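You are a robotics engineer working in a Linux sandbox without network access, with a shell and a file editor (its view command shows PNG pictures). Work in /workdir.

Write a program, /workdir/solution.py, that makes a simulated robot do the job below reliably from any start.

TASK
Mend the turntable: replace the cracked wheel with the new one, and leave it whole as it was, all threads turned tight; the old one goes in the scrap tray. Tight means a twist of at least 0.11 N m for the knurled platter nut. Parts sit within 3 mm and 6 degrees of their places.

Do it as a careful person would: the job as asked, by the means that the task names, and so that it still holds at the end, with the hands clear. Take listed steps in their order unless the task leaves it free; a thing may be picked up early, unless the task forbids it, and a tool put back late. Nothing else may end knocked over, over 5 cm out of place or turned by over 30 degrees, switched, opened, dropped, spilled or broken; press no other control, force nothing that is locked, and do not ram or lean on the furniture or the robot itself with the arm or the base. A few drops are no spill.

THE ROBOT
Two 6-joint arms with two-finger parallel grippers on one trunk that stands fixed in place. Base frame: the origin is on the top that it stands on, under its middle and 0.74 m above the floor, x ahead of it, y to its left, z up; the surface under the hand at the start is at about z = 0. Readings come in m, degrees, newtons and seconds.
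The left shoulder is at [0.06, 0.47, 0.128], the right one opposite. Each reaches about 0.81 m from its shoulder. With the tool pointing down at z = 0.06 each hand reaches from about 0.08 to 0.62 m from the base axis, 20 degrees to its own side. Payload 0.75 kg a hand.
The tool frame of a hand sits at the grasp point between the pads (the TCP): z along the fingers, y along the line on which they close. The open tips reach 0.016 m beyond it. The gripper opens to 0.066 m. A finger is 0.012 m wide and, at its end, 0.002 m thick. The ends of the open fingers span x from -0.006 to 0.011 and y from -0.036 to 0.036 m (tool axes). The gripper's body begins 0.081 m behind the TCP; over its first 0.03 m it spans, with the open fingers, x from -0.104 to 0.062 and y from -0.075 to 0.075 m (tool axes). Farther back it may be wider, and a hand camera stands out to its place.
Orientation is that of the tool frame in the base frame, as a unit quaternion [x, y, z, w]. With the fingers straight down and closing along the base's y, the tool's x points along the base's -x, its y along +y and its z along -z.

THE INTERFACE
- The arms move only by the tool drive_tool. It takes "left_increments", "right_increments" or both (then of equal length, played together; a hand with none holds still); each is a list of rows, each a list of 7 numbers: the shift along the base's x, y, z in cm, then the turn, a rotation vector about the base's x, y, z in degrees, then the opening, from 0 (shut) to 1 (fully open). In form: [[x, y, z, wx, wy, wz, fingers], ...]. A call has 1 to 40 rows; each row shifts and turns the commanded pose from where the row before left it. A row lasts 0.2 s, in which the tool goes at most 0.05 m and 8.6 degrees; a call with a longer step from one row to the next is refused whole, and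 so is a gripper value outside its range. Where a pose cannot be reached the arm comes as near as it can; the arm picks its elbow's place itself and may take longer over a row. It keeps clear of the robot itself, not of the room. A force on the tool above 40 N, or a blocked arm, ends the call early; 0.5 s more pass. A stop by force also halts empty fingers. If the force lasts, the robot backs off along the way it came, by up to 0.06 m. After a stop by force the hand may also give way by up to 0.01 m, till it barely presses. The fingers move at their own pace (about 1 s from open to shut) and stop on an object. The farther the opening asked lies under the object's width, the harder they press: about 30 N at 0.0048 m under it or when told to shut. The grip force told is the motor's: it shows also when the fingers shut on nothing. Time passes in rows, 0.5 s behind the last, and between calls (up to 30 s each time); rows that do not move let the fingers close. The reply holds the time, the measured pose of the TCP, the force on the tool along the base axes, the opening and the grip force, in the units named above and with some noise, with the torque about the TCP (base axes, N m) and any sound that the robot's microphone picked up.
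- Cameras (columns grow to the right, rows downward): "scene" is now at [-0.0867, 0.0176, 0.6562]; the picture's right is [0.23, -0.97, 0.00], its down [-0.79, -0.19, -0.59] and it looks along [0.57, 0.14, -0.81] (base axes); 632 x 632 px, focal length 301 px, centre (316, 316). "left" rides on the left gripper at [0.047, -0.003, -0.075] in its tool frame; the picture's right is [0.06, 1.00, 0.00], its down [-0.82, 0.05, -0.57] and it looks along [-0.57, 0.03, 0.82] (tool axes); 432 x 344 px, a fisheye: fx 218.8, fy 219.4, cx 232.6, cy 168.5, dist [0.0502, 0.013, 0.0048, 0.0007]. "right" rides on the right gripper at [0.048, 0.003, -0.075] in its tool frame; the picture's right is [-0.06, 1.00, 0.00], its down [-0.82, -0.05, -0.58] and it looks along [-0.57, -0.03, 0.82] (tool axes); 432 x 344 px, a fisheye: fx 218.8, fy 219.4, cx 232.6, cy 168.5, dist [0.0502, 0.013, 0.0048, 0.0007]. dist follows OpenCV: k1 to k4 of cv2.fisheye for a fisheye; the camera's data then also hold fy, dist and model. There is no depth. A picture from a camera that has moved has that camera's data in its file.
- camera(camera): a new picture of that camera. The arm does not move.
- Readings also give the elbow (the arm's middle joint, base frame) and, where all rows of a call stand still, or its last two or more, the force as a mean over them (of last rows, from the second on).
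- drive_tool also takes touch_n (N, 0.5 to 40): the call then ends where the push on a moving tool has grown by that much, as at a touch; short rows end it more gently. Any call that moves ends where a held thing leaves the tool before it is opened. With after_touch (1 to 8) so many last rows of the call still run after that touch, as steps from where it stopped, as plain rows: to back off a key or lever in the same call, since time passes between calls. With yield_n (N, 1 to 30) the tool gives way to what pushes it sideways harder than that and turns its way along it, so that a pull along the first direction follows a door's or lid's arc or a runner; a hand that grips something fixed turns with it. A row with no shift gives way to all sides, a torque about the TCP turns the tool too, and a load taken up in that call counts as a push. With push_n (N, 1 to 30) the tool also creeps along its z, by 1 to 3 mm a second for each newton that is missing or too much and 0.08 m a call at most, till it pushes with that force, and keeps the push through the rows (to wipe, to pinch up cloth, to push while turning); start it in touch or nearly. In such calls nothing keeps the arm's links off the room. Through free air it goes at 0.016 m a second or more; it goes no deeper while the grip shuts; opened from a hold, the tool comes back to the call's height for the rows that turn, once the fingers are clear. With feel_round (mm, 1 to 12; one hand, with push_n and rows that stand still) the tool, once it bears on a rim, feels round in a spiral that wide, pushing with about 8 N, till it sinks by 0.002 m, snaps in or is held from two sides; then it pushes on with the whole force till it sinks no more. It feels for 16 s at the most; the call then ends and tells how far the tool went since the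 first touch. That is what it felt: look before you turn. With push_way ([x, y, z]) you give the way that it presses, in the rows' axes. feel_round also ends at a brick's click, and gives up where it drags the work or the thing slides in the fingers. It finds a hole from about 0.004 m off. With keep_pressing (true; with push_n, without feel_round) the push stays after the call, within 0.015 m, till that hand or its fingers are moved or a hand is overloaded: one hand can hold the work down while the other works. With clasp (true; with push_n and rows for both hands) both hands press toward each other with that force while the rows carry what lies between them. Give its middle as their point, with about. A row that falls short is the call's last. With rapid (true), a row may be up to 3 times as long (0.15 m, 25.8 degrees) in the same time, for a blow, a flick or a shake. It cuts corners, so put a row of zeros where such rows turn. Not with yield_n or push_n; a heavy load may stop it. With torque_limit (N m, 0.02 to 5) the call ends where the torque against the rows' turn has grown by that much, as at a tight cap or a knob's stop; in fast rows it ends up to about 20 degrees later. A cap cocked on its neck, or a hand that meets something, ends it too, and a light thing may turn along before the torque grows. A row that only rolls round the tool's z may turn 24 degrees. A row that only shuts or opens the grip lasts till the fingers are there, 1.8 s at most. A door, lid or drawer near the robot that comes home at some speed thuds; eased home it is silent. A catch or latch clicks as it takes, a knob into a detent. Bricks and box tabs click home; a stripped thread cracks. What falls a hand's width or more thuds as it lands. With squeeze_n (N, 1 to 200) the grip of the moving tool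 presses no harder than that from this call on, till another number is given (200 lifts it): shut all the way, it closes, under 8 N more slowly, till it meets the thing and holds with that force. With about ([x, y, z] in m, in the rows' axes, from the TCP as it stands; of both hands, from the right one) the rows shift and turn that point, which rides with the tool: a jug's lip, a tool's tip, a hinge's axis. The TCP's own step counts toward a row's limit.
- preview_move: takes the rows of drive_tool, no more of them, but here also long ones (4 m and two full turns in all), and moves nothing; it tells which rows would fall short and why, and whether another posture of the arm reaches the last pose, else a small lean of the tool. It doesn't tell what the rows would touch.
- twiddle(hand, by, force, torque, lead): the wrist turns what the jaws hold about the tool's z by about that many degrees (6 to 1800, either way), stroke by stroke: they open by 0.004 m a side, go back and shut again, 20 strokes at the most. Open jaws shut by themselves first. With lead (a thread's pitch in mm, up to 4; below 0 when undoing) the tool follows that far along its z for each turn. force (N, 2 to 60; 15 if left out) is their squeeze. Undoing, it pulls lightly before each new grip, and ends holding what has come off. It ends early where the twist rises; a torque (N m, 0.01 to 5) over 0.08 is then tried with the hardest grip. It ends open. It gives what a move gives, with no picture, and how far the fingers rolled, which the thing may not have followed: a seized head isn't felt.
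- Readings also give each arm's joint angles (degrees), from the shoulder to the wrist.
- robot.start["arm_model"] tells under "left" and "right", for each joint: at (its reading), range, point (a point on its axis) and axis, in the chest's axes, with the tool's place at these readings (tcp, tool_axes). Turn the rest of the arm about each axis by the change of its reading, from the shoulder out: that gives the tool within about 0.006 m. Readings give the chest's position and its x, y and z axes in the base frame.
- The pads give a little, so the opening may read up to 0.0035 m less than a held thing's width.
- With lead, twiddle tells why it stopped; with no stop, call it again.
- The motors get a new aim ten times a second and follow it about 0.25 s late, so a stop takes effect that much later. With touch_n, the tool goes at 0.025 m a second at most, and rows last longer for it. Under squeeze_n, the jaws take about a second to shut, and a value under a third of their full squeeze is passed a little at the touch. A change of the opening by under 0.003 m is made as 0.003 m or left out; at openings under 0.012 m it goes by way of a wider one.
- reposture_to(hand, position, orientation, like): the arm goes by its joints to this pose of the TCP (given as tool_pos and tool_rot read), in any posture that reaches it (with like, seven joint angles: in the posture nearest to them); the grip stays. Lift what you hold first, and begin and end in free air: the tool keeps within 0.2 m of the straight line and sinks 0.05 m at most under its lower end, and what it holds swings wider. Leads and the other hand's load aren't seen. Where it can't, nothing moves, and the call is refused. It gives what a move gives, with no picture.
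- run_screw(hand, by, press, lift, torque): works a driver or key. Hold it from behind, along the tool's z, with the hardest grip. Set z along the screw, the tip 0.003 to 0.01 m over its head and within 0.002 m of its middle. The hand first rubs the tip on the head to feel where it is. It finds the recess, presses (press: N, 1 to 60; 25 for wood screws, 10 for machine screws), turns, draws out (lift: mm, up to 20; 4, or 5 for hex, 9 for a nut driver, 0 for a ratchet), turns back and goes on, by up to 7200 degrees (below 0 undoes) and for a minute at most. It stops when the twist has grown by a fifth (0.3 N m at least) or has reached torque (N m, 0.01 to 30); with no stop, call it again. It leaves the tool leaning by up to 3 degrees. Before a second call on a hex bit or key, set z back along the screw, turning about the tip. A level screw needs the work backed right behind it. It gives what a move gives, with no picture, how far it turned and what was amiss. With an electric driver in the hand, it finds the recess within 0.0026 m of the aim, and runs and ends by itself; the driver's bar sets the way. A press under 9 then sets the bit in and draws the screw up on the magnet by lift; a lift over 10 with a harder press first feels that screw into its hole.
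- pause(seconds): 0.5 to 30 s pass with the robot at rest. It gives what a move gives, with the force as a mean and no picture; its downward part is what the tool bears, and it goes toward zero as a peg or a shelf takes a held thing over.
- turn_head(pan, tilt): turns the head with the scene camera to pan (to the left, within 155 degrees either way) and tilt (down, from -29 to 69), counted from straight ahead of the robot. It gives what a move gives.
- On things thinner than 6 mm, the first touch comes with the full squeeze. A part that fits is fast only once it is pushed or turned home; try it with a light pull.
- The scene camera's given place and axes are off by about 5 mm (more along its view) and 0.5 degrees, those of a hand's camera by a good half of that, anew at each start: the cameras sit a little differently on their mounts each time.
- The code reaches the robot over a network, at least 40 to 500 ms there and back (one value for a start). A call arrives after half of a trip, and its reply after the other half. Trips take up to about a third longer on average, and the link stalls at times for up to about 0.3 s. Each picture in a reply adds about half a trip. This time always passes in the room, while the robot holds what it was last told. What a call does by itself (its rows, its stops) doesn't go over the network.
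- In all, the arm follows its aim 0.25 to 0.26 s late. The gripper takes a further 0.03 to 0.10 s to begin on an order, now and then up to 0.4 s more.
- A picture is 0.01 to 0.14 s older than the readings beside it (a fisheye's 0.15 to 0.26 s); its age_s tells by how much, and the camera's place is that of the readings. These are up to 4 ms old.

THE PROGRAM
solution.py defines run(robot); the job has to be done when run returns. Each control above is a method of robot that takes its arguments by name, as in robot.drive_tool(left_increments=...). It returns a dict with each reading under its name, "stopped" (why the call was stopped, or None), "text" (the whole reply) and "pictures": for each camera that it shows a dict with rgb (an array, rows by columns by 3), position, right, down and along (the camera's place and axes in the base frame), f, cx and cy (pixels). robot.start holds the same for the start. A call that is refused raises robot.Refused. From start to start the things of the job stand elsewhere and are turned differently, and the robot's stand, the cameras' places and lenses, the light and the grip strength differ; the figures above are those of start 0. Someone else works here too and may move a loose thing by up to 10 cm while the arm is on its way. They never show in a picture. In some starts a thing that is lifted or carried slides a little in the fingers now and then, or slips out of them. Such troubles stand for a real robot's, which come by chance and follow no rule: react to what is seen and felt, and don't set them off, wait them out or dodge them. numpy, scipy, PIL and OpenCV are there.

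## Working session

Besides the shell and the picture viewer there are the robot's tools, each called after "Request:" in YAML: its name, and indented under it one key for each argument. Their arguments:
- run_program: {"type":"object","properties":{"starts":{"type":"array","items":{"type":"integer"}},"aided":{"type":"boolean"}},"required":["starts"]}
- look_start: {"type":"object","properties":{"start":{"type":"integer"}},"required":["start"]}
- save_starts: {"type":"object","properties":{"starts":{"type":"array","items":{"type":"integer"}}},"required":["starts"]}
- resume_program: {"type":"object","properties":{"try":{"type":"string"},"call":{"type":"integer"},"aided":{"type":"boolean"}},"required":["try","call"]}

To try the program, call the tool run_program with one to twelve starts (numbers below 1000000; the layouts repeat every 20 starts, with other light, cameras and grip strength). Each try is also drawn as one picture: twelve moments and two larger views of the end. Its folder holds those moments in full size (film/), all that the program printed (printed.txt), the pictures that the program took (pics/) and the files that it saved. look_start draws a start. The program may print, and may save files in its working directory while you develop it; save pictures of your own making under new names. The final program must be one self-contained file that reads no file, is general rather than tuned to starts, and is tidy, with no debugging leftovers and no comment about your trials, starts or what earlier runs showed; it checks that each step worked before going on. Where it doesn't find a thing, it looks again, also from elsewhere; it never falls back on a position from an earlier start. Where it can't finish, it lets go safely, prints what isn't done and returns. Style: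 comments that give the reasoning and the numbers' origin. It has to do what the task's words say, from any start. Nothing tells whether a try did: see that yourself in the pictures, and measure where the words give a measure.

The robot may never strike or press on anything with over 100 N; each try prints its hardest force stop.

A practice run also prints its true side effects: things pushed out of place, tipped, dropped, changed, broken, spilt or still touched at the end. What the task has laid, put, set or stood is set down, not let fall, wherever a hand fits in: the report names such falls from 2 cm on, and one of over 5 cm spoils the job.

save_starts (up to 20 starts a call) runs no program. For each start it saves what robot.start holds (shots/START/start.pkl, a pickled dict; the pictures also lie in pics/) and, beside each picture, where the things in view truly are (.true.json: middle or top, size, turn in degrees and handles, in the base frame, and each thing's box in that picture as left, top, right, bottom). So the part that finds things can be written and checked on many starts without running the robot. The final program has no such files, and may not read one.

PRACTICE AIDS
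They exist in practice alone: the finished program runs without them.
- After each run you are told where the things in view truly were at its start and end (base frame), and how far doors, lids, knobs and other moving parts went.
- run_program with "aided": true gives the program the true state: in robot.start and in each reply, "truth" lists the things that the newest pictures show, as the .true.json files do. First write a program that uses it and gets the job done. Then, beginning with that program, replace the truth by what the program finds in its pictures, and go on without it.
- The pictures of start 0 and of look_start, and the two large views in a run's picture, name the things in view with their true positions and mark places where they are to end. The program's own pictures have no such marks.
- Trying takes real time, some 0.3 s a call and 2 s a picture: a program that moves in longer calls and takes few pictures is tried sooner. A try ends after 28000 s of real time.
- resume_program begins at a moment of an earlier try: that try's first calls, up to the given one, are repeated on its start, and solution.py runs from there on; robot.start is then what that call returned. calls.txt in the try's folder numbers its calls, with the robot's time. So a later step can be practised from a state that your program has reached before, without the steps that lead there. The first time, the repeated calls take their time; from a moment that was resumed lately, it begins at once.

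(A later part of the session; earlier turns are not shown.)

Request:
run_program:
  starts: [0,5,16,17]
  aided: true

```text
start 0: the program ran to its end; ended at 478 s after 255 calls; force stops 0; side effects: singles idler is still touched; picture: runs/011_start0/film.png
truly, at the start (base frame, m): turntable case middle [0.259, 0.189, 0.057], turned -43.0 degrees; new wheel middle [0.234, -0.153, 0.004], turned 145.0 degrees; platter middle [0.24, 0.206, 0.084], turned -43.0 degrees; knurled platter nut middle [0.24, 0.206, 0.113], turned -43.0 degrees; scrap tray top [0.419, -0.113, 0.004], turned -56.0 degrees; scrap tray middle [0.419, -0.113, 0.011], turned -56.0 degrees; service leaflet middle [0.666, 0.122, 0.133], turned -104.0 degrees
truly, at the end (base frame, m): turntable case middle [0.259, 0.189, 0.057], turned -43.0 degrees; new wheel middle [0.181, 0.197, 0.065], turned 57.0 degrees; platter middle [0.346, 0.477, 0.022], turned 15.0 degrees; wheel cap middle [0.233, 0.282, 0.063], turned -172.0 degrees; knurled platter nut middle [0.43, 0.329, 0.007], turned -134.0 degrees; cracked wheel middle [0.417, -0.116, 0.008], turned 86.0 degrees; scrap tray top [0.42, -0.112, 0.004], turned -56.0 degrees; scrap tray middle [0.42, -0.112, 0.011], turned -56.0 degrees
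0 prepare 0; 1 plan 18; 2 remove_nut 18; 3 remove_platter 76; 4 remove_cap 94; 5 scrap_wheel 139; 6 fit_wheel 190; FAILED Trouble('the turntable is not where it was')

start 5: the program ran to its end; ended at 419 s after 255 calls; force stops 0; side effects: singles idler is still touched; picture: runs/011_start5/film.png
truly, at the start (base frame, m): turntable case middle [0.26, 0.121, 0.057], turned -85.0 degrees; new wheel middle [0.261, -0.193, 0.004], turned -26.0 degrees; platter middle [0.257, 0.147, 0.084], turned -85.0 degrees; knurled platter nut middle [0.257, 0.147, 0.113], turned -85.0 degrees; scrap tray top [0.431, -0.101, 0.004], turned -90.0 degrees; scrap tray middle [0.431, -0.101, 0.011], turned -90.0 degrees; service leaflet middle [0.651, 0.155, 0.133], turned -82.0 degrees
truly, at the end (base frame, m): turntable case middle [0.259, 0.121, 0.057], turned -85.0 degrees; new wheel middle [0.207, 0.17, 0.079], turned 107.0 degrees; platter middle [0.344, 0.472, 0.022], turned -26.0 degrees; wheel cap middle [0.302, 0.209, 0.063], turned 154.0 degrees; knurled platter nut middle [0.259, 0.336, 0.007], turned -146.0 degrees; cracked wheel middle [0.429, -0.099, 0.008], turned 88.0 degrees; scrap tray top [0.432, -0.1, 0.004], turned -91.0 degrees; scrap tray middle [0.432, -0.1, 0.011], turned -91.0 degrees; service leaflet middle [0.651, 0.155, 0.133], turned -82.0 degrees
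0 prepare 0; 1 plan 18; 2 remove_nut 18; 3 remove_platter 71; 4 remove_cap 91; 5 scrap_wheel 143; 6 fit_wheel 197; FAILED Trouble('the turntable is not where it was')

start 16: the program ran to its end; ended at 357 s after 213 calls; force stops 0; side effects: singles worn is still touched; picture: runs/011_start16/film.png
truly, at the start (base frame, m): turntable case middle [0.18, 0.015, 0.057], turned -95.0 degrees; new wheel middle [0.123, -0.186, 0.004], turned 3.0 degrees; platter middle [0.182, 0.041, 0.084], turned -95.0 degrees; knurled platter nut middle [0.182, 0.041, 0.113], turned -95.0 degrees; scrap tray top [0.301, -0.26, 0.004], turned 111.0 degrees; service leaflet middle [0.45, 0.112, 0.133], turned -103.0 degrees; scrap tray middle [0.301, -0.26, 0.011], turned 111.0 degrees
truly, at the end (base frame, m): turntable case middle [0.18, 0.015, 0.057], turned -95.0 degrees; new wheel middle [0.123, -0.186, 0.004], turned 3.0 degrees; platter middle [0.322, 0.475, 0.022], turned -16.0 degrees; wheel cap middle [0.235, 0.099, 0.063], turned 131.0 degrees; knurled platter nut middle [0.125, 0.234, 0.007], turned 173.0 degrees; cracked wheel middle [0.307, -0.005, 0.008], turned -91.0 degrees; scrap tray top [0.301, -0.26, 0.004], turned 111.0 degrees; service leaflet middle [0.47, 0.107, 0.133], turned -99.0 degrees; scrap tray middle [0.301, -0.26, 0.011], turned 111.0 degrees
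0 prepare 0; 1 plan 18; 2 remove_nut 18; 3 remove_platter 75; 4 remove_cap 98; 5 scrap_wheel 156; FAILED Trouble('the cracked wheel is not as it was in the fingers')

start 17: the program ran to its end; ended at 208 s after 127 calls; force stops 1, the hardest at 40 N; side effects: singles worn is still touched; singles clip is still touched; picture: runs/011_start17/film.png
truly, at the start (base frame, m): turntable case middle [0.263, 0.265, 0.057], turned -75.0 degrees; new wheel middle [0.403, -0.009, 0.004], turned -168.0 degrees; platter middle [0.257, 0.29, 0.084], turned -75.0 degrees; knurled platter nut middle [0.257, 0.29, 0.113], turned -75.0 degrees; scrap tray top [0.281, -0.121, 0.004], turned -77.0 degrees; service leaflet middle [0.562, 0.21, 0.133], turned -85.0 degrees; scrap tray middle [0.281, -0.121, 0.011], turned -77.0 degrees
truly, at the end (base frame, m): turntable case middle [0.263, 0.265, 0.057], turned -75.0 degrees; new wheel middle [0.403, -0.009, 0.004], turned -168.0 degrees; platter middle [0.322, 0.565, 0.022], turned -15.0 degrees; wheel cap middle [0.202, 0.313, 0.074], turned -76.0 degrees; knurled platter nut middle [0.092, 0.199, 0.007], turned 78.0 degrees; cracked wheel middle [0.202, 0.313, 0.065], turned -74.0 degrees; scrap tray middle [0.281, -0.121, 0.011], turned -77.0 degrees; service leaflet middle [0.562, 0.21, 0.133], turned -85.0 degrees
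0 prepare 0; 1 plan 18; 2 remove_nut 18; 3 remove_platter 72; 4 remove_cap 91; FAILED Stopped('stopped in row 5 (right hand): the force on the tool passed its limit at 40 N (the readings are from after the stop); the commanded pose is now the measured one')
```

```bash
cd /workdir && ls && wc -l src/*.py
```

```text
dev
pics
runs
shots
solution.py
src
start0
   80 src/a_head.py
  205 src/b_vision.py
  184 src/c_things.py
  343 src/d_arm.py
  425 src/e_job.py
   90 src/z_debug.py
 1327 total
```

```bash
cd /workdir && cat src/a_head.py src/b_vision.py
```

```text
"""Mend the turntable: change its cracked drive wheel for the new one.

The service sheet stacks the parts as wheel, yellow cap, platter, knurled nut. The left hand takes
them off and puts them back. The right hand holds the case down while the cap is pulled, and passes
the wheels to and from the places that the left cannot reach.

The arms' readings are off by millimetres and degrees, so each grasp and fit is aimed by the hand's
own camera: outlines of known size are fitted to the edges in the picture.

Lengths are in metres, angles in degrees, and a pose is a 4 x 4 matrix.
"""
from collections import namedtuple

import cv2
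import numpy as np
from scipy import ndimage
from scipy.optimize import nnls
from scipy.spatial.transform import Rotation

MM = 0.001
UP = np.array([0.0, 0.0, 1.0])


class Trouble(Exception):
    """A step did not work out."""


# ---------------------------------------------------------------------------------------- geometry

def norm(v):
    return np.linalg.norm(v, axis=-1)


def unit(v):
    return v / (norm(v)[..., None] + 1e-12)


def wrap(angle):
    return (angle + 180) % 360 - 180


def heading(v):
    return np.degrees(np.arctan2(v[1], v[0]))


def toward(angle):
    return np.array([np.cos(np.radians(angle)), np.sin(np.radians(angle)), 0.0])


def at_height(point, z):
    return np.array([point[0], point[1], z])


def turn(vector):
    return Rotation.from_rotvec(vector, degrees=True).as_matrix()


def turn_vector(matrix):
    return Rotation.from_matrix(matrix).as_rotvec(degrees=True)


def pose(position=(0, 0, 0), axes=np.eye(3)):
    matrix = np.eye(4)
    matrix[:3, :3], matrix[:3, 3] = axes, position
    return matrix


def inverse(matrix):
    return np.linalg.inv(matrix)


def place(matrix, points):
    """Points of a frame, in the frame that its pose is given in."""
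    return np.asarray(points) @ matrix[:3, :3].T + matrix[:3, 3]


def pointing(yaw, pitch=0.0):
    """Tool axes with the fingers down, then swung out by pitch toward the heading yaw."""
    return turn(yaw * UP) @ turn([0, 180 - pitch, 0])


# ------------------------------------------------------------------------------ pictures and edges

# Each camera's gains are set so that the bare table has this colour. The colour tests below hold
# for pictures balanced in that way.
TABLE_COLOUR = np.array([190.0, 167.0, 132.0])


def ratios(colour):
    """Green as the brightness, red over green, blue over green."""
    green = colour[..., 1] + 1.0
    return green, colour[..., 0] / green, colour[..., 2] / green


def is_red(colour):
    _, red, _ = ratios(colour)
    return (red > 1.4) & (colour[..., 0] > 45)


def is_pale(colour):
    green, red, blue = ratios(colour)
    return (green > 80) & (red < 1.25) & (blue > 0.66)


def is_table(colour):
    green, red, blue = ratios(colour)
    return (green > 105) & (green < 215) & (abs(red - 1.135) < 0.065) & (abs(blue - 0.785) < 0.065)


def is_dark(colour):
    return colour.max(-1) < 70


def is_dim(colour):
    """The black tyre from afar, where it blurs with the brass and the table beside it."""
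    return colour[..., 1] < 108


def is_mat(colour):
    green, red, blue = ratios(colour)
    return (green > 22) & (green < 105) & (red < 1.2) & (blue > 0.8)


def is_gold(colour):
    """Brass, or the cap's yellow."""
    green, red, blue = ratios(colour)
    return (green > 40) & (blue < 0.58) & (red > 0.95) & (red < 1.7)


def is_brown(colour):
    green, red, blue = ratios(colour)
    return (green > 25) & (green < 115) & (red > 1.22) & (red < 1.9) & (blue > 0.58)


def is_grey(colour):
    green, red, blue = ratios(colour)
    return (green > 65) & (red < 1.12) & (blue > 0.87)


def is_not(test):
    return lambda colour: ~test(colour)


def is_any(colour):
    return np.ones(colour.shape[:-1], bool)


class Picture:
    """A colour-balanced picture, with its lens and the pose of its camera."""

    def __init__(self, data, gains=1.0):
        self.rgb = (data["rgb"] * gains).astype(np.float32)
        self.focal = np.array([data["f"], data.get("fy", data["f"])])
        self.centre = np.array([data["cx"], data["cy"]])
        self.fisheye = data.get("dist")
        axes = np.array([data["right"], data["down"], data["along"]], float).T
        self.camera = pose(data["position"], Rotation.from_matrix(axes).as_matrix())
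        self.clear = np.ones(self.rgb.shape[:2], np.float32)  # 0 where the fingers cover the view

    def bulge(self, angle):
        return 1 + sum(k * angle ** (2 * i + 2) for i, k in enumerate(self.fisheye))

    def pixels(self, points, camera):
        """Where points show to a camera whose pose is given in the points' frame."""
        seen = (points - camera[:3, 3]) @ camera[:3, :3]
        if self.fisheye is None:
            return seen[..., :2] / np.maximum(seen[..., 2:], MM) * self.focal + self.centre
        angle = np.minimum(np.arctan2(norm(seen[..., :2]), seen[..., 2]), 1.6)
        return unit(seen[..., :2]) * (angle * self.bulge(angle))[..., None] * self.focal + self.centre

    def sample(self, pixels, image=None):
        image = self.rgb if image is None else image
        return cv2.remap(image, pixels.astype(np.float32), None, cv2.INTER_LINEAR)

    def from_above(self, points):
        """The colours at a grid of points of the base frame, and which of them are in view."""
        pixels = self.pixels(points, self.camera)
        return self.sample(pixels), self.sample(pixels, self.clear) > 0.99


def grid(low, high, z, step):
    x, y = np.meshgrid(np.arange(low[0], high[0], step), np.arange(low[1], high[1], step), indexing="ij")
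    return np.stack([x, y, np.full_like(x, z)], -1)


def colour_gains(picture):
    """Gains that balance a picture in which most of the work area's bright part is bare table."""
    colours, seen = picture.from_above(grid((0.1, -0.55), (0.55, 0.6), 0.0, 0.005))
    colours = colours[seen]
    bright = colours[:, 1] > 0.6 * np.percentile(colours[:, 1], 80)
    return TABLE_COLOUR / np.median(colours[bright], axis=0)


# Points on an edge, with the edge's direction, the way out of the thing, and tests for the colours
# just inside and just outside.
Outline = namedtuple("Outline", "points along outward inside outside")


def line(start, end, outward, count, inside, outside):
    points = np.linspace(start, end, count)
    along = np.tile(unit(points[-1] - points[0]), (count, 1))
    return Outline(points, along, np.tile(outward, (count, 1)), inside, outside)


def rim(centre, radius, inside, outside, eye=None, foot=None):
    """A level circle; or, with eye and foot, the outline of a cylinder that reaches down to foot.

    A cylinder shows its top's edge on the far side and its foot's edge on the near side.
    """
    angles = np.linspace(0, 2 * np.pi, int(np.clip(radius / 0.3 / MM, 36, 120)), endpoint=False)
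    outward = np.stack([np.cos(angles), np.sin(angles), 0 * angles], -1)
    points = np.asarray(centre) + radius * outward
    if foot is not None:
        points[np.sum(outward * (eye - points), axis=1) > 0, 2] = foot
    return Outline(points, np.cross(UP, outward), outward, inside, outside)


def find_edges(picture, camera, outline, reach):
    """Search up to reach pixels across an outline for the sharpest change between its colours.

    Returns the points that were found, their pixels, the edge's normals there, and how many points
    were in view.
    """
    expected = picture.pixels(outline.points, camera)
    along = unit(picture.pixels(outline.points + 0.1 * MM * outline.along, camera) - expected)
    normal = along[:, ::-1] * [1, -1]
    outward = picture.pixels(outline.points + 0.1 * MM * outline.outward, camera) - expected
    normal *= np.sign(np.sum(normal * outward, axis=1))[:, None]

    # Half-pixel steps; the colours are judged 2 pixels to either side, clear of the edge's blur.
    side = 4
    steps = np.arange(-2 * reach - side, 2 * reach + side + 1) / 2
    across = expected[:, None] + steps[None, :, None] * normal[:, None]
    colours = np.mean([picture.sample(across + k * along[:, None]) for k in (-1, 0, 1)], axis=0)
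    clear = picture.sample(across, picture.clear) > 0.99
    slope = norm(ndimage.gaussian_filter1d(colours, 1.4, axis=1, order=1))
    before, here, after = (slope[:, side + k:len(steps) - side + k] for k in (-1, 0, 1))
    score = here * ((here >= before) & (here >= after) & clear[:, :-2 * side] & clear[:, 2 * side:]
                    & outline.inside(colours[:, :-2 * side]) & outline.outside(colours[:, 2 * side:]))
    best = np.arange(len(expected)), score.argmax(axis=1)
    peak = 0.5 * (before - after)[best] / np.minimum((before - 2 * here + after)[best], -1e-6)
    pixels = expected + (steps[best[1] + side] + peak / 2)[:, None] * normal
    found = score[best] > 4  # grain stays under 2 grey levels a step
    return outline.points[found], pixels[found], normal[found], int(clear[:, len(steps) // 2].sum())


# The camera's pose in the thing's frame; how many points lie on edges; their share of those in view.
Fit = namedtuple("Fit", "camera points share")


def fit_outlines(views, camera, spread, reaches, pivot=(0, 0, 0)):
    """Shift and turn a thing until its outlines lie on the edges in one or more pictures.

    views: pairs of a picture and a function that gives the outlines for the eye's position.
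    camera: the first guess of the camera's pose in the thing's frame.
    spread: how far off that guess may be, in shifts along and turns about the axes at the pivot.
    reaches: the narrowing widths of the search, in pixels.
    """
    spread = np.asarray(spread, float)

    def moved(x):
        axes = turn(x[3:] * spread[3:])
        return pose(pivot - axes @ pivot + x[:3] * spread[:3], axes) @ camera

    def misses(x):
        guess = moved(x)
        return np.concatenate([np.sum((picture.pixels(points, guess) - pixels) * normals, axis=1)
                               for picture, points, pixels, normals in edges])

    x = np.zeros(6)
    for reach in reaches:
        edges, in_view, guess = [], 0, moved(x)
        for picture, outlines in views:
            *found, counts = zip(*(find_edges(picture, guess, o, reach) for o in outlines(guess[:3, 3])))
            edges.append((picture, *map(np.concatenate, found)))
            in_view += sum(counts)
        for scale in (reach / 2, reach / 4, reach / 6):
            miss = misses(x)
            slopes = np.stack([(misses(x + step) - miss) / 1e-3 for step in 1e-3 * np.eye(6)], -1)
            # Cauchy weights drop stray edges. Neighbours err alike, so each counts as if good to 0.6 px.
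            weighted = slopes.T / (max(scale, 0.6) ** 2 * (1 + (miss / scale) ** 2))
            x = x - np.linalg.solve(weighted @ slopes + np.eye(6), weighted @ miss + x)
    good = int(np.sum(abs(misses(x)) < 0.8))
    return Fit(moved(x), good, good / max(in_view, 1))
```

```bash
cd /workdir && cat src/c_things.py src/d_arm.py
```

```text
# -------------------------------------------------------------------------------------- the things

# The turntable's sizes are measured from close pictures of it. The case's frame has its origin on
# the table under the case's middle, and x toward the tone arm.
CASE_HALF = np.array([0.130, 0.100])
DECK_HALF = np.array([0.122, 0.0917])
DECK_Z = 0.058
TONE_ARM_X, TONE_ARM_Z = 0.089, 0.091  # where the tone arm's strip of the deck begins, and its top
SPINDLE_TIP_Z = 0.114
PULLEY = np.array([-0.0717, -0.0259, DECK_Z])
MAT_RADIUS, MAT_Z, HUB_RADIUS = 0.0815, 0.024, 0.019  # in the platter's frame
TRAY_HALF, TRAY_FLOOR_Z, TRAY_RIM_Z = np.array([0.060, 0.045]), 0.004, 0.022

# A part's frame has its origin under its middle.
# seat: its place in the case's frame.
# depth: how far it slides down its pin to get there.
# width: what the fingers span on it.
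# tips: how far above its underside the fingertips take it.
# bands: rings of colour seen from above, as inner radius, outer radius and test.
# outlines: its edges for a given position of the eye.
Part = namedtuple("Part", "name radius height seat depth width tips bands outlines")


def on_axis(z):
    return np.array([0.0, 0.0, z])


def nut_outlines(eye):
    # The chamfers pull the outline in from the knurl's 12 mm radius.
    return [rim(on_axis(0.0138), 0.0113, is_gold, is_not(is_gold), eye, 0.0)]


def cap_outlines(eye):
    return [rim(on_axis(0.0095), 0.0068, is_gold, is_not(is_gold), eye, 0.0)]


def platter_outlines(eye):
    return [rim(on_axis(MAT_Z), MAT_RADIUS, is_mat, is_pale),
            rim(on_axis(0.043), HUB_RADIUS, is_pale, is_mat, eye, MAT_Z - MM)]


def wheel_outlines(tyre, disc):
    return lambda eye: [rim(on_axis(0.008), 0.020, tyre, is_not(tyre), eye, 0.0),
                        rim(on_axis(0.008), 0.0158, disc, tyre)]


NUT = Part("nut", 0.012, 0.014, np.array([-0.026, 0.0, 0.1056]), 0.0085, 0.024, 0.006,
           [(0, 0.009, is_gold), (0.017, 0.022, lambda c: ~is_gold(c) & ~is_dark(c))], nut_outlines)
PLATTER = Part("platter", 0.086, 0.043, np.array([-0.026, 0.0, 0.062]), 0.052, 0.038, 0.029,
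               [(0.035, 0.070, is_mat), (0, 0.018, is_not(is_dark)), (0.095, 0.11, is_not(is_mat))],
               platter_outlines)
CAP = Part("cap", 0.007, 0.010, np.array([-0.063, -0.047, 0.0695]), 0.009, 0.014, 0.0025,
           [(0, 0.005, is_gold), (0.011, 0.015, is_not(is_gold))], cap_outlines)
OLD_WHEEL = Part("cracked wheel", 0.020, 0.008, np.array([-0.063, -0.047, 0.061]), 0.017, 0.040, 0.002,
                 [(0.008, 0.013, is_grey), (0.0165, 0.0195, is_brown), (0.025, 0.03, is_not(is_brown))],
                 wheel_outlines(is_brown, is_grey))
NEW_WHEEL = Part("new wheel", 0.020, 0.008, OLD_WHEEL.seat, 0.017, 0.040, 0.002,
                 [(0.004, 0.012, is_gold), (0.0165, 0.0195, is_dim), (0.025, 0.03, is_pale)],
                 wheel_outlines(is_dark, is_gold))


def rectangle(half, z, inside, outside):
    """A level rectangle's sides, short of its rounded corners, with a point every 5 mm."""
    outlines = []
    for k, outward in enumerate(([1, 0, 0], [0, 1, 0], [-1, 0, 0], [0, -1, 0])):
        middle, reach = np.array(outward) * half[k % 2] + on_axis(z), half[1 - k % 2] - 0.012
        along = reach * np.cross(UP, outward)
        outlines.append(line(middle - along, middle + along, outward, int(reach / 0.0025), inside, outside))
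    return outlines


def case_outlines(part):
    """The deck's edge against the red rim, and a seated part, or else the motor's foot."""
    deck = rectangle(DECK_HALF, DECK_Z, is_pale, is_red)
    if part is None:
        return lambda eye: deck + [rim(PULLEY, 0.0088, is_dark, is_pale)]
    return lambda eye: deck + [o._replace(points=o.points + part.seat) for o in part.outlines(eye - part.seat)]


def tray_outlines(eye):
    return rectangle(TRAY_HALF, TRAY_RIM_Z, is_red, is_not(is_red))


# ------------------------------------------------------------------------------ finding the things

WORK_LOW, WORK_HIGH = np.array([-0.05, -0.60]), np.array([0.70, 0.75])  # a little beyond the arms' reach


def mean_under(kernel, values, seen):
    """The mean of the values in view under a kernel; it counts less if over half is out of view."""
    kernel = kernel.astype(np.float32) / kernel.sum()
    total, share = (cv2.filter2D(v.astype(np.float32), -1, kernel, borderType=cv2.BORDER_CONSTANT)
                    for v in (values * seen, seen))
    return total / np.maximum(share, 0.5)


def find_case(picture, before=None):
    """The case's pose from a picture of the scene, or None.

    The red rim looks the same turned half round: the pose before tells which end is which, or else
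    the platter does.
    """
    step = 0.003
    points = grid(WORK_LOW, WORK_HIGH, DECK_Z, step)
    colours, seen = picture.from_above(points)
    redness = np.clip(ratios(colours)[1] - 1.2, 0, 0.4) * (colours[..., 0] > 45)
    patch = grid((-55 * step,) * 2, (55.5 * step,) * 2, 0.0, step)
    best, case = 0.0, None
    for yaw in range(0, 180, 3):
        beyond = (abs(patch @ turn(yaw * UP))[..., :2] - DECK_HALF).max(-1)
        score = (mean_under((beyond > 0) & (beyond < 0.008), redness, seen)
                 - mean_under((beyond > -0.016) & (beyond < -0.004), redness, seen))
        if score.max() > best:
            best = score.max()
            case = pose(at_height(points.reshape(-1, 3)[score.argmax()], 0), turn(yaw * UP))
    if best < 0.1:  # a rim that is all in view scores about 0.3
        return None
    ends = [case, case @ pose(axes=turn(180 * UP))]
    if before is None:
        mat = rim(PLATTER.seat + on_axis(MAT_Z), 0.065, is_any, is_any).points[None]
        case = max(ends, key=lambda end: is_mat(picture.from_above(place(end, mat))[0]).sum())
    else:
        case = max(ends, key=lambda end: end[:3, 0] @ before[:3, 0])
    fit = fit_outlines([(picture, case_outlines(None))], inverse(case) @ picture.camera,
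                       (0.01, 0.01, 1e-5, 0.01, 0.01, 3), (4, 2))
    return upright(picture.camera @ inverse(fit.camera)) if fit.points >= 40 else None


def upright(thing):
    return pose(at_height(thing[:3, 3], 0), turn(heading(thing[:3, 0]) * UP))


def beyond_box(points, thing, half):
    """How far points lie outside a thing's rectangular footprint; below 0 inside."""
    over = abs(place(inverse(thing), points)[..., :2]) - half
    return norm(np.maximum(over, 0)) + np.minimum(over.max(-1), 0)


def behind_case(points, eye, case):
    """Which of the points the case hides from an eye."""
    hidden = np.zeros(points.shape[:-1], bool)
    for z in (0.0, 0.03, 0.06, 0.09):
        on_way = points + (eye - points) * np.maximum(z - points[..., 2:], 0) / (eye[2] - points[..., 2:])
        hidden |= beyond_box(on_way, case, CASE_HALF - (0.02 if z > DECK_Z + 0.01 else 0)) < 0.008
    return hidden


def find_tray(picture, case):
    """The tray's pose: a red patch of its size that is not part of the case. Or None."""
    step = 0.002
    points = grid(WORK_LOW, WORK_HIGH, TRAY_RIM_Z, step)
    colours, seen = picture.from_above(points)
    red = is_red(colours) & (ratios(colours)[1] > 1.8) & seen & ~behind_case(points, picture.camera[:3, 3], case)
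    labels, count = ndimage.label(ndimage.binary_opening(red, iterations=2))
    for label in range(1, count + 1):
        patch = points[labels == label][:, :2].astype(np.float32)
        middle, sides, yaw = cv2.minAreaRect(patch)
        # The near wall shows below the rim and adds up to 2 cm.
        if len(patch) * step ** 2 > 0.005 and np.all(abs(np.sort(sides)[::-1] - 2 * TRAY_HALF - 0.005) < 0.022):
            return pose(at_height(middle, 0), turn((yaw + 90 * (sides[1] > sides[0])) * UP))
    return None


def candidates(picture, part, z, low, high, step):
    """Places at height z where a part seems to stand, each with its score from 0.45 to 1."""
    points = grid(low, high, z + min(part.height * 0.7, MAT_Z), step)
    colours, seen = picture.from_above(points)
    size = int(np.ceil(max(outer for _, outer, _ in part.bands) / step))
    radii = norm(grid((-size,) * 2, (size + 1,) * 2, 0, 1)) * step
    score = np.min([mean_under((radii >= inner) & (radii <= outer), test(colours), seen)
                    for inner, outer, test in part.bands], axis=0)
    labels, count = ndimage.label(score > 0.45)
    patches = (labels == label for label in range(1, count + 1))
    return [(at_height(np.average(points[patch], 0, score[patch] - 0.45), z), score[patch].max())
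            for patch in patches]


def fit_part(picture, part, guess, spread, reaches=(6, 4, 2, 2)):
    """A part's pose, fitted from a guess in the frame of the picture's camera pose. Or None."""
    fit = fit_outlines([(picture, part.outlines)], inverse(guess) @ picture.camera, spread, reaches,
                       on_axis(part.height / 2))
    return picture.camera @ inverse(fit.camera) if fit.share > 0.55 and fit.points >= 14 else None


# ---------------------------------------------------------------------------------------- the arms

FULL_OPENING = 0.066
TIPS = 0.016  # how far the fingertips reach beyond the tool's point
STILL = np.zeros(6)

# One finger's outline as the hand's camera sees it, in tool axes with y counted from the pad: the
# pad's edge, the tip and the back. Each has its two ends, the way out and a number of points.
FINGER_EDGES = [((-0.0040, 0.0005, 0.011), (-0.0241, 0.0060, -0.043), (0, -1, 0), 30),
                ((-0.0014, 0.0, 0.016), (0.0051, 0.0, 0.016), (0, 0, 1), 5),
                ((0.0084, 0.0037, 0.012), (0.0151, 0.0190, -0.023), (1, 0, 0), 20)]
FINGER_COVER = MM * np.array([(-32, 8, -60), (-24, 6, -43), (-3, 0, 16), (8, 0, 16), (8, 2, 16),
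                              (15, 19, -23), (24, 24, -28), (26, 60, -40), (0, 90, -70)])


def on_fingers(points, width):
    """A finger's points on both fingers at an opening."""
    return [(np.asarray(points) + [0, width / 2, 0]) * [1, side, 1] for side in (1, -1)]


def finger_outlines(width):
    outlines = [line(*ends, way, count, is_dark, is_not(is_dark))
                for start, end, outward, count in FINGER_EDGES
                for ends, way in zip(on_fingers([start, end], width), on_fingers(outward, 0))]
    return lambda eye: outlines


class Chain:
    """An arm's six joints, from the model that the robot gives."""

    JOINTS = [0, 1, 3, 4, 5, 6]  # the model's third joint is fixed

    def __init__(self, model, chest):
        self.rest = np.array(model["at"])[self.JOINTS]
        self.points = np.array(model["point"])[self.JOINTS] + chest
        self.axes = unit(np.array(model["axis"])[self.JOINTS])
        tool_axes = Rotation.from_matrix(np.transpose(model["tool_axes"])).as_matrix()
        self.tool = pose(np.array(model["tcp"]) + chest, tool_axes)

    def forward(self, angles):
        """The tool's pose, and its shift and turn for a degree of each joint."""
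        links = [np.eye(4)]
        for point, spin in zip(self.points, turn(self.axes * (angles - self.rest)[:, None])):
            links.append(links[-1] @ pose(point - spin @ point, spin))
        tool = links[-1] @ self.tool
        axes = np.array([link[:3, :3] @ axis for link, axis in zip(links, self.axes)])
        levers = tool[:3, 3] - [place(link, point) for link, point in zip(links, self.points)]
        return tool, np.hstack([np.radians(np.cross(axes, levers)), axes]).T

    def solve(self, target, angles):
        """The joint angles near the given ones that put the tool at a pose."""
        for _ in range(30):
            tool, rates = self.forward(angles)
            step = np.linalg.solve(rates, difference(target, tool))
            angles = angles + step / max(1, abs(step).max() / 15)
            if abs(step).max() < 0.02:
                return angles
        raise Trouble("a pose is out of the arm's reach")


def difference(target, tool):
    """The shift and the turn, about the base's axes, from one pose to another."""
    return np.r_[target[:3, 3] - tool[:3, 3], turn_vector(target[:3, :3] @ tool[:3, :3].T)]


class Stopped(Trouble):
    """The robot ended a move early."""


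class Hand:
    """One arm with its gripper and camera.

    Its joints stick, and their gears have play. Both are taken up by ending every approach with
    each joint turning the same way; a pose then repeats within a millimetre.
    """

    FRICTION = np.array([0.15, 0.6, 0.35, 0.25, 0.22, 0.1])  # how far each joint trails its aim
    STIFFNESS = np.array([2.6, 3.5, 3.5, 0.9, 0.9, 0.06])  # N m for a degree
    # The ways that shoulder, elbow and wrist turn as the tool sinks; the two joints that swing it
    # sideways work against each other.
    INWARD = np.array([1, 1, 1, -1, -1, 0])
    LEAD = 1.8  # degrees of run-up, more than the gears' play
    STRETCH = 0.595  # shoulder to wrist, with the elbow still bent by 22 degrees
    WRIST = 0.200  # wrist to tool

    def __init__(self, robot, side):
        self.robot, self.side = robot, side
        self.chain = Chain(robot.start["arm_model"][side], np.array(robot.start["chest position"]))
        self.shoulder = self.chain.points[1]
        # True joint angles less the readings: about a degree at shoulder and elbow, more at the wrist.
        self.offsets = np.zeros(6)
        self.doubt = np.diag(np.square([0.01, 0.5, 0.5, 2.5, 2.0, 0.01]))
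        self.shift = np.zeros(3)  # the error in position that the offsets left at the last look
        self.way = np.ones(6)  # the way each joint last turned
        self.opening, self.lean = 1.0, 0.0
        self.gains = self.mount = None
        self.held = self.hold = None  # the part in the fingers, and its pose in the tool's frame
        self.read(robot.start)
        self.aim = self.as_read  # the robot's commanded pose
        self.yaw = heading(-self.tool[:3, 0])
        self.settle()

    def read(self, reply):
        self.reply = reply
        self.width = reply[self.side + "_grip_width"]
        self.force = np.array(reply[self.side + "_force"])
        self.torque = np.array(reply[self.side + "_torque"])
        self.as_read = pose(reply[self.side + "_tool_pos"],
                            Rotation.from_quat(reply[self.side + "_tool_rot"]).as_matrix())
        # The tool's pose is read more finely than the joint angles are.
        self.angles = self.chain.solve(self.as_read, np.array(reply[self.side + "_joint angles"])[Chain.JOINTS])

    def settle(self):
        """Take the arm's place as its goal: what the aim lies beyond that and the friction is sag."""
        self.goal = self.angles
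        self.sag = self.chain.solve(self.aim, self.angles) - self.angles - self.way * self.FRICTION

    def tool_at(self, angles):
        return pose(self.shift) @ self.chain.forward(angles + self.offsets)[0]

    def angles_for(self, tool, near):
        return self.chain.solve(pose(-self.shift) @ tool, near + self.offsets) - self.offsets

    @property
    def tool(self):
        """Where the tool truly is, as far as that is known."""
        return self.tool_at(self.angles)

    @property
    def position(self):
        return self.tool[:3, 3]

    @property
    def roll(self):
        """The wrist's angle, anticlockwise from above."""
        return self.angles[5] * np.sign(self.chain.forward(self.angles)[1][5, 5])

    def azimuth(self, position):
        return heading(position - self.shoulder)

    def lean_for(self, position):
        """How far the fingers must swing out, away from the shoulder, to reach a position."""
        out = position - self.shoulder
        for lean in np.arange(0, 60, 0.25):
            back = self.WRIST * np.array([np.sin(np.radians(lean)), -np.cos(np.radians(lean))])
            if norm([norm(out[:2]), out[2]] - back) <= self.STRETCH:
                return lean
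        return 90.0

    def stance(self, position, yaw, lean=0.0):
        swing = max(lean, self.lean_for(position)) * np.cross(toward(self.azimuth(position)), UP)
        return pose(position, turn(swing) @ pointing(yaw))

    # ---- seeing

    def calibrate(self):
        """Find the camera's true place on the hand from the outlines of the fingers."""
        views = []
        for width in (0.026, 0.046, FULL_OPENING):
            self.open(width)
            data = self.robot.camera(camera=self.side)["pictures"][self.side]
            self.gains = colour_gains(Picture(data))
            views.append((Picture(data, self.gains), finger_outlines(self.width)))
        given = inverse(self.as_read) @ views[-1][0].camera
        fit = fit_outlines(views, given, (0.003,) * 3 + (0.4,) * 3, (28, 14, 8, 4, 2, 2), given[:3, 3])
        if fit.share < 0.5:
            raise Trouble(f"the {self.side} camera does not show the fingers clearly")
        self.mount = fit.camera

    def look(self):
        picture = Picture(self.robot.camera(camera=self.side)["pictures"][self.side], self.gains)
        picture.camera = self.tool @ self.mount
        for corners in on_fingers(FINGER_COVER, self.width):
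            border = np.linspace(corners, np.roll(corners, -1, axis=0), 6, axis=1).reshape(-1, 3)
            border = [np.round(picture.pixels(border, self.mount)).astype(np.int32)]
            cv2.fillPoly(picture.clear, border, 0)
            cv2.polylines(picture.clear, border, True, 0, 3)
        return picture

    def learn(self, seen):
        """Correct the joint offsets by the tool's height and tilt as seen against a level thing.

        It is a Kalman step; gear play leaves 2 mm and 0.3 degrees that offsets cannot explain.
        """
        tool, rates = self.chain.forward(self.angles + self.offsets)
        tilt = np.degrees(np.cross(tool[:3, :3] @ seen[2, :3], UP))
        miss, rates = np.r_[seen[2, 3] - tool[2, 3], tilt[:2]], rates[2:5]
        self.doubt = self.doubt + np.diag(np.square([0, 0.03, 0.03, 0.15, 0.15, 0]))
        noise = np.diag(np.square([0.002, 0.3, 0.3]))
        gain = self.doubt @ rates.T @ np.linalg.inv(rates @ self.doubt @ rates.T + noise)
        self.offsets = self.offsets + gain @ miss
        self.doubt = self.doubt - gain @ rates @ self.doubt

    # ---- moving

    def play(self, rows, **options):
        """Send rows of shifts and turns, and keep track of the aim. Returns why it stopped, or None."""
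        for first in range(0, len(rows), 40):
            batch = np.array(rows[first:first + 40], float)
            increments = [[*row, self.opening] for row in (batch * [100, 100, 100, 1, 1, 1]).tolist()]
            self.read(self.robot.drive_tool(**{self.side + "_increments": increments}, **options))
            if self.reply["stopped"]:
                self.aim = self.as_read
                self.settle()
                return self.reply["stopped"]
            for row in batch:
                self.aim = pose(self.aim[:3, 3] + row[:3], turn(row[3:]) @ self.aim[:3, :3])
        return None

    def anchor(self):
        """Make the aim exactly known: at the start and after a stop it is so only within a degree."""
        self.read(self.robot.reposture_to(hand=self.side, position=self.aim[:3, 3].tolist(),
                                          orientation=Rotation.from_matrix(self.aim[:3, :3]).as_quat().tolist(),
                                          like=self.reply[self.side + "_joint angles"]))
        self.settle()

    def drive(self, path, still=1, touching=False):
        """Run through joint angles, one row each, aiming ahead of each joint by its friction.

        In free air what the arm falls short by is sag. When touching, it is the strain that
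        presses, and the next move starts by taking it off.
        """
        aim, rows = self.aim, []
        for angles in path:
            ahead = (angles - self.goal) * self.way
            self.way = np.where(ahead < -0.25, -self.way, self.way)
            self.goal = np.where((ahead > 0) | (ahead < -0.25), angles, self.goal)
            before, aim = aim, self.chain.forward(self.goal + self.way * self.FRICTION + self.sag)[0]
            step = difference(aim, before)
            count = int(max(norm(step[:3]) / 0.048, norm(step[3:]) / 8.4)) + 1
            rows += [step / count] * count
        stopped = self.play(rows + [STILL] * still)
        if stopped:
            raise Stopped(stopped)
        if not touching:
            self.settle()

    def path(self, *stops, speed=0.15):
        """Joint angles along straight lines through stops of position, yaw and lean, eased at each."""
        angles, path = self.goal, []
        here = self.tool_at(angles)[:3, 3]
        roll, lean = wrap(self.yaw - self.azimuth(here)), self.lean
        for position, self.yaw, self.lean in stops:
            # The wrist's roll is counted from the arm's own heading, so it never passes its end stops.
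            new_roll = wrap(self.yaw - self.azimuth(position))
            swing = abs(new_roll - roll) + abs(self.lean - lean) + abs(wrap(self.azimuth(position) - self.azimuth(here)))
            count = int(1.5 * max(norm(position - here) / (0.2 * speed), swing / 8)) + 2
            for t in np.linspace(0, 1, count + 1)[1:]:
                t = t * t * (3 - 2 * t)
                point = here + t * (position - here)
                yaw = self.azimuth(point) + roll + t * (new_roll - roll)
                angles = self.angles_for(self.stance(point, yaw, lean + t * (self.lean - lean)), angles)
                path.append(angles)
            here, roll, lean = position, new_roll, self.lean
        return path

    def go(self, *stops, speed=0.15):
        self.drive(self.path(*stops, speed=speed))

    def rise(self, height, speed=0.05):
        self.go((self.position + height * UP, self.yaw, self.lean), speed=speed)

    def arrive(self, *stops, speed=0.15):
        """Go through stops, to the last by a run-up from 2 cm above, which takes up friction and play."""
        position, yaw, lean = stops[-1]
        path = self.path(*stops[:-1], (position + 0.02 * UP, yaw, lean), speed=speed)
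        angles = self.angles_for(self.stance(position, yaw, lean), path[-1])
        # It stops a little short, so that what is left can be done without turning a joint back.
        self.drive(path + [angles - self.INWARD * short for short in (self.LEAD + 0.4, 1.3, 0.7, 0.4)])
        self.creep(position)

    def step_toward(self, position):
        """The joint angles that come nearest to a position without turning any joint back."""
        wanted = self.angles_for(self.stance(position, self.yaw, self.lean), self.goal) - self.goal
        # A millimetre sideways counts as much as 2 mm of height or 2.5 degrees of tilt.
        rates = self.chain.forward(self.goal)[1][:5] * np.array([1000, 1000, 500, 0.4, 0.4])[:, None]
        return self.goal + self.INWARD * nnls(rates * self.INWARD, rates @ wanted)[0]

    def creep(self, position, within=0.0012):
        """Make the last small or downward way to a position, by the readings, at 3 cm a second."""
        for _ in range(5):
            miss, angles = position - self.position, self.step_toward(position)
            if (norm(miss[:2]) < within and miss[2] > -0.001) or abs(angles - self.goal).max() < 0.04:
                return
            self.drive(np.linspace(self.goal, angles, int(norm(miss) / 0.006) + 2)[1:], touching=True)
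            if self.force[2] > 12:  # friction alone reads up to 6 N
                raise Trouble(f"the {self.side} hand has met something on its way down")
            self.settle()

    def press(self, position, force=5.0, step=0.002):
        """Sink toward a position in steps. Returns whether something pushed back with that force."""
        free = np.clip(self.force[2], 0, 5)  # the friction shows as a push from below
        for z in np.arange(self.tool_at(self.goal)[2, 3] - step, position[2] - step, -step):
            if self.lean:
                angles = self.angles_for(self.stance(at_height(position, z), self.yaw, self.lean), self.goal)
            else:
                angles = self.step_toward(at_height(position, z))
            self.drive([angles], touching=True)
            if self.force[2] - free > force:
                return True
        self.settle()
        return False

    def pull(self, height, force):
        """Rise in steps of 2 mm. Returns whether it got that far before something held it with that force."""
        start = self.position
        for z in np.arange(0.002, height + 0.03, 0.002):
            self.drive([self.angles_for(self.stance(start + z * UP, self.yaw), self.goal)], touching=True)
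            if self.position[2] > start[2] + height:
                self.settle()
                return True
            if -self.force[2] > force + 5:  # going up, the friction reads as 5 N
                break
        return False

    def bear_down(self, force):
        """Press straight down till the reading shows a force, each joint giving its share of the torque."""
        for _ in range(6):
            missing = force - self.force[2]
            if missing < 1.5:
                return
            torques = np.degrees(self.chain.forward(self.angles)[1][2]) * -min(0.8 * missing, 12)
            self.drive(np.linspace(self.goal, self.goal + torques / self.STIFFNESS, 4)[1:], still=2, touching=True)

    def relax(self):
        """Take the strain off: the aim goes to the middle of each joint's friction."""
        aim = self.chain.forward(self.angles + self.sag)[0]
        self.play([difference(aim, self.aim) / 3] * 3)
        self.goal = self.angles

    def roll_to(self, angle, step=24.0, **options):
        """Turn the wrist alone: about the aim's own axis no other joint moves."""
        by = angle - self.roll
        count = int(abs(by) / step) + 1
        stopped = self.play([np.r_[0, 0, 0, -self.aim[:3, 2] * by / count]] * count, **options)
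        self.goal = np.r_[self.goal[:5], self.angles[5]]
        self.yaw = heading(-self.tool[:3, 0])
        return stopped

    def open(self, width, **options):
        self.opening = float(min(width / FULL_OPENING, 1.0))
        self.play([STILL], **options)
```

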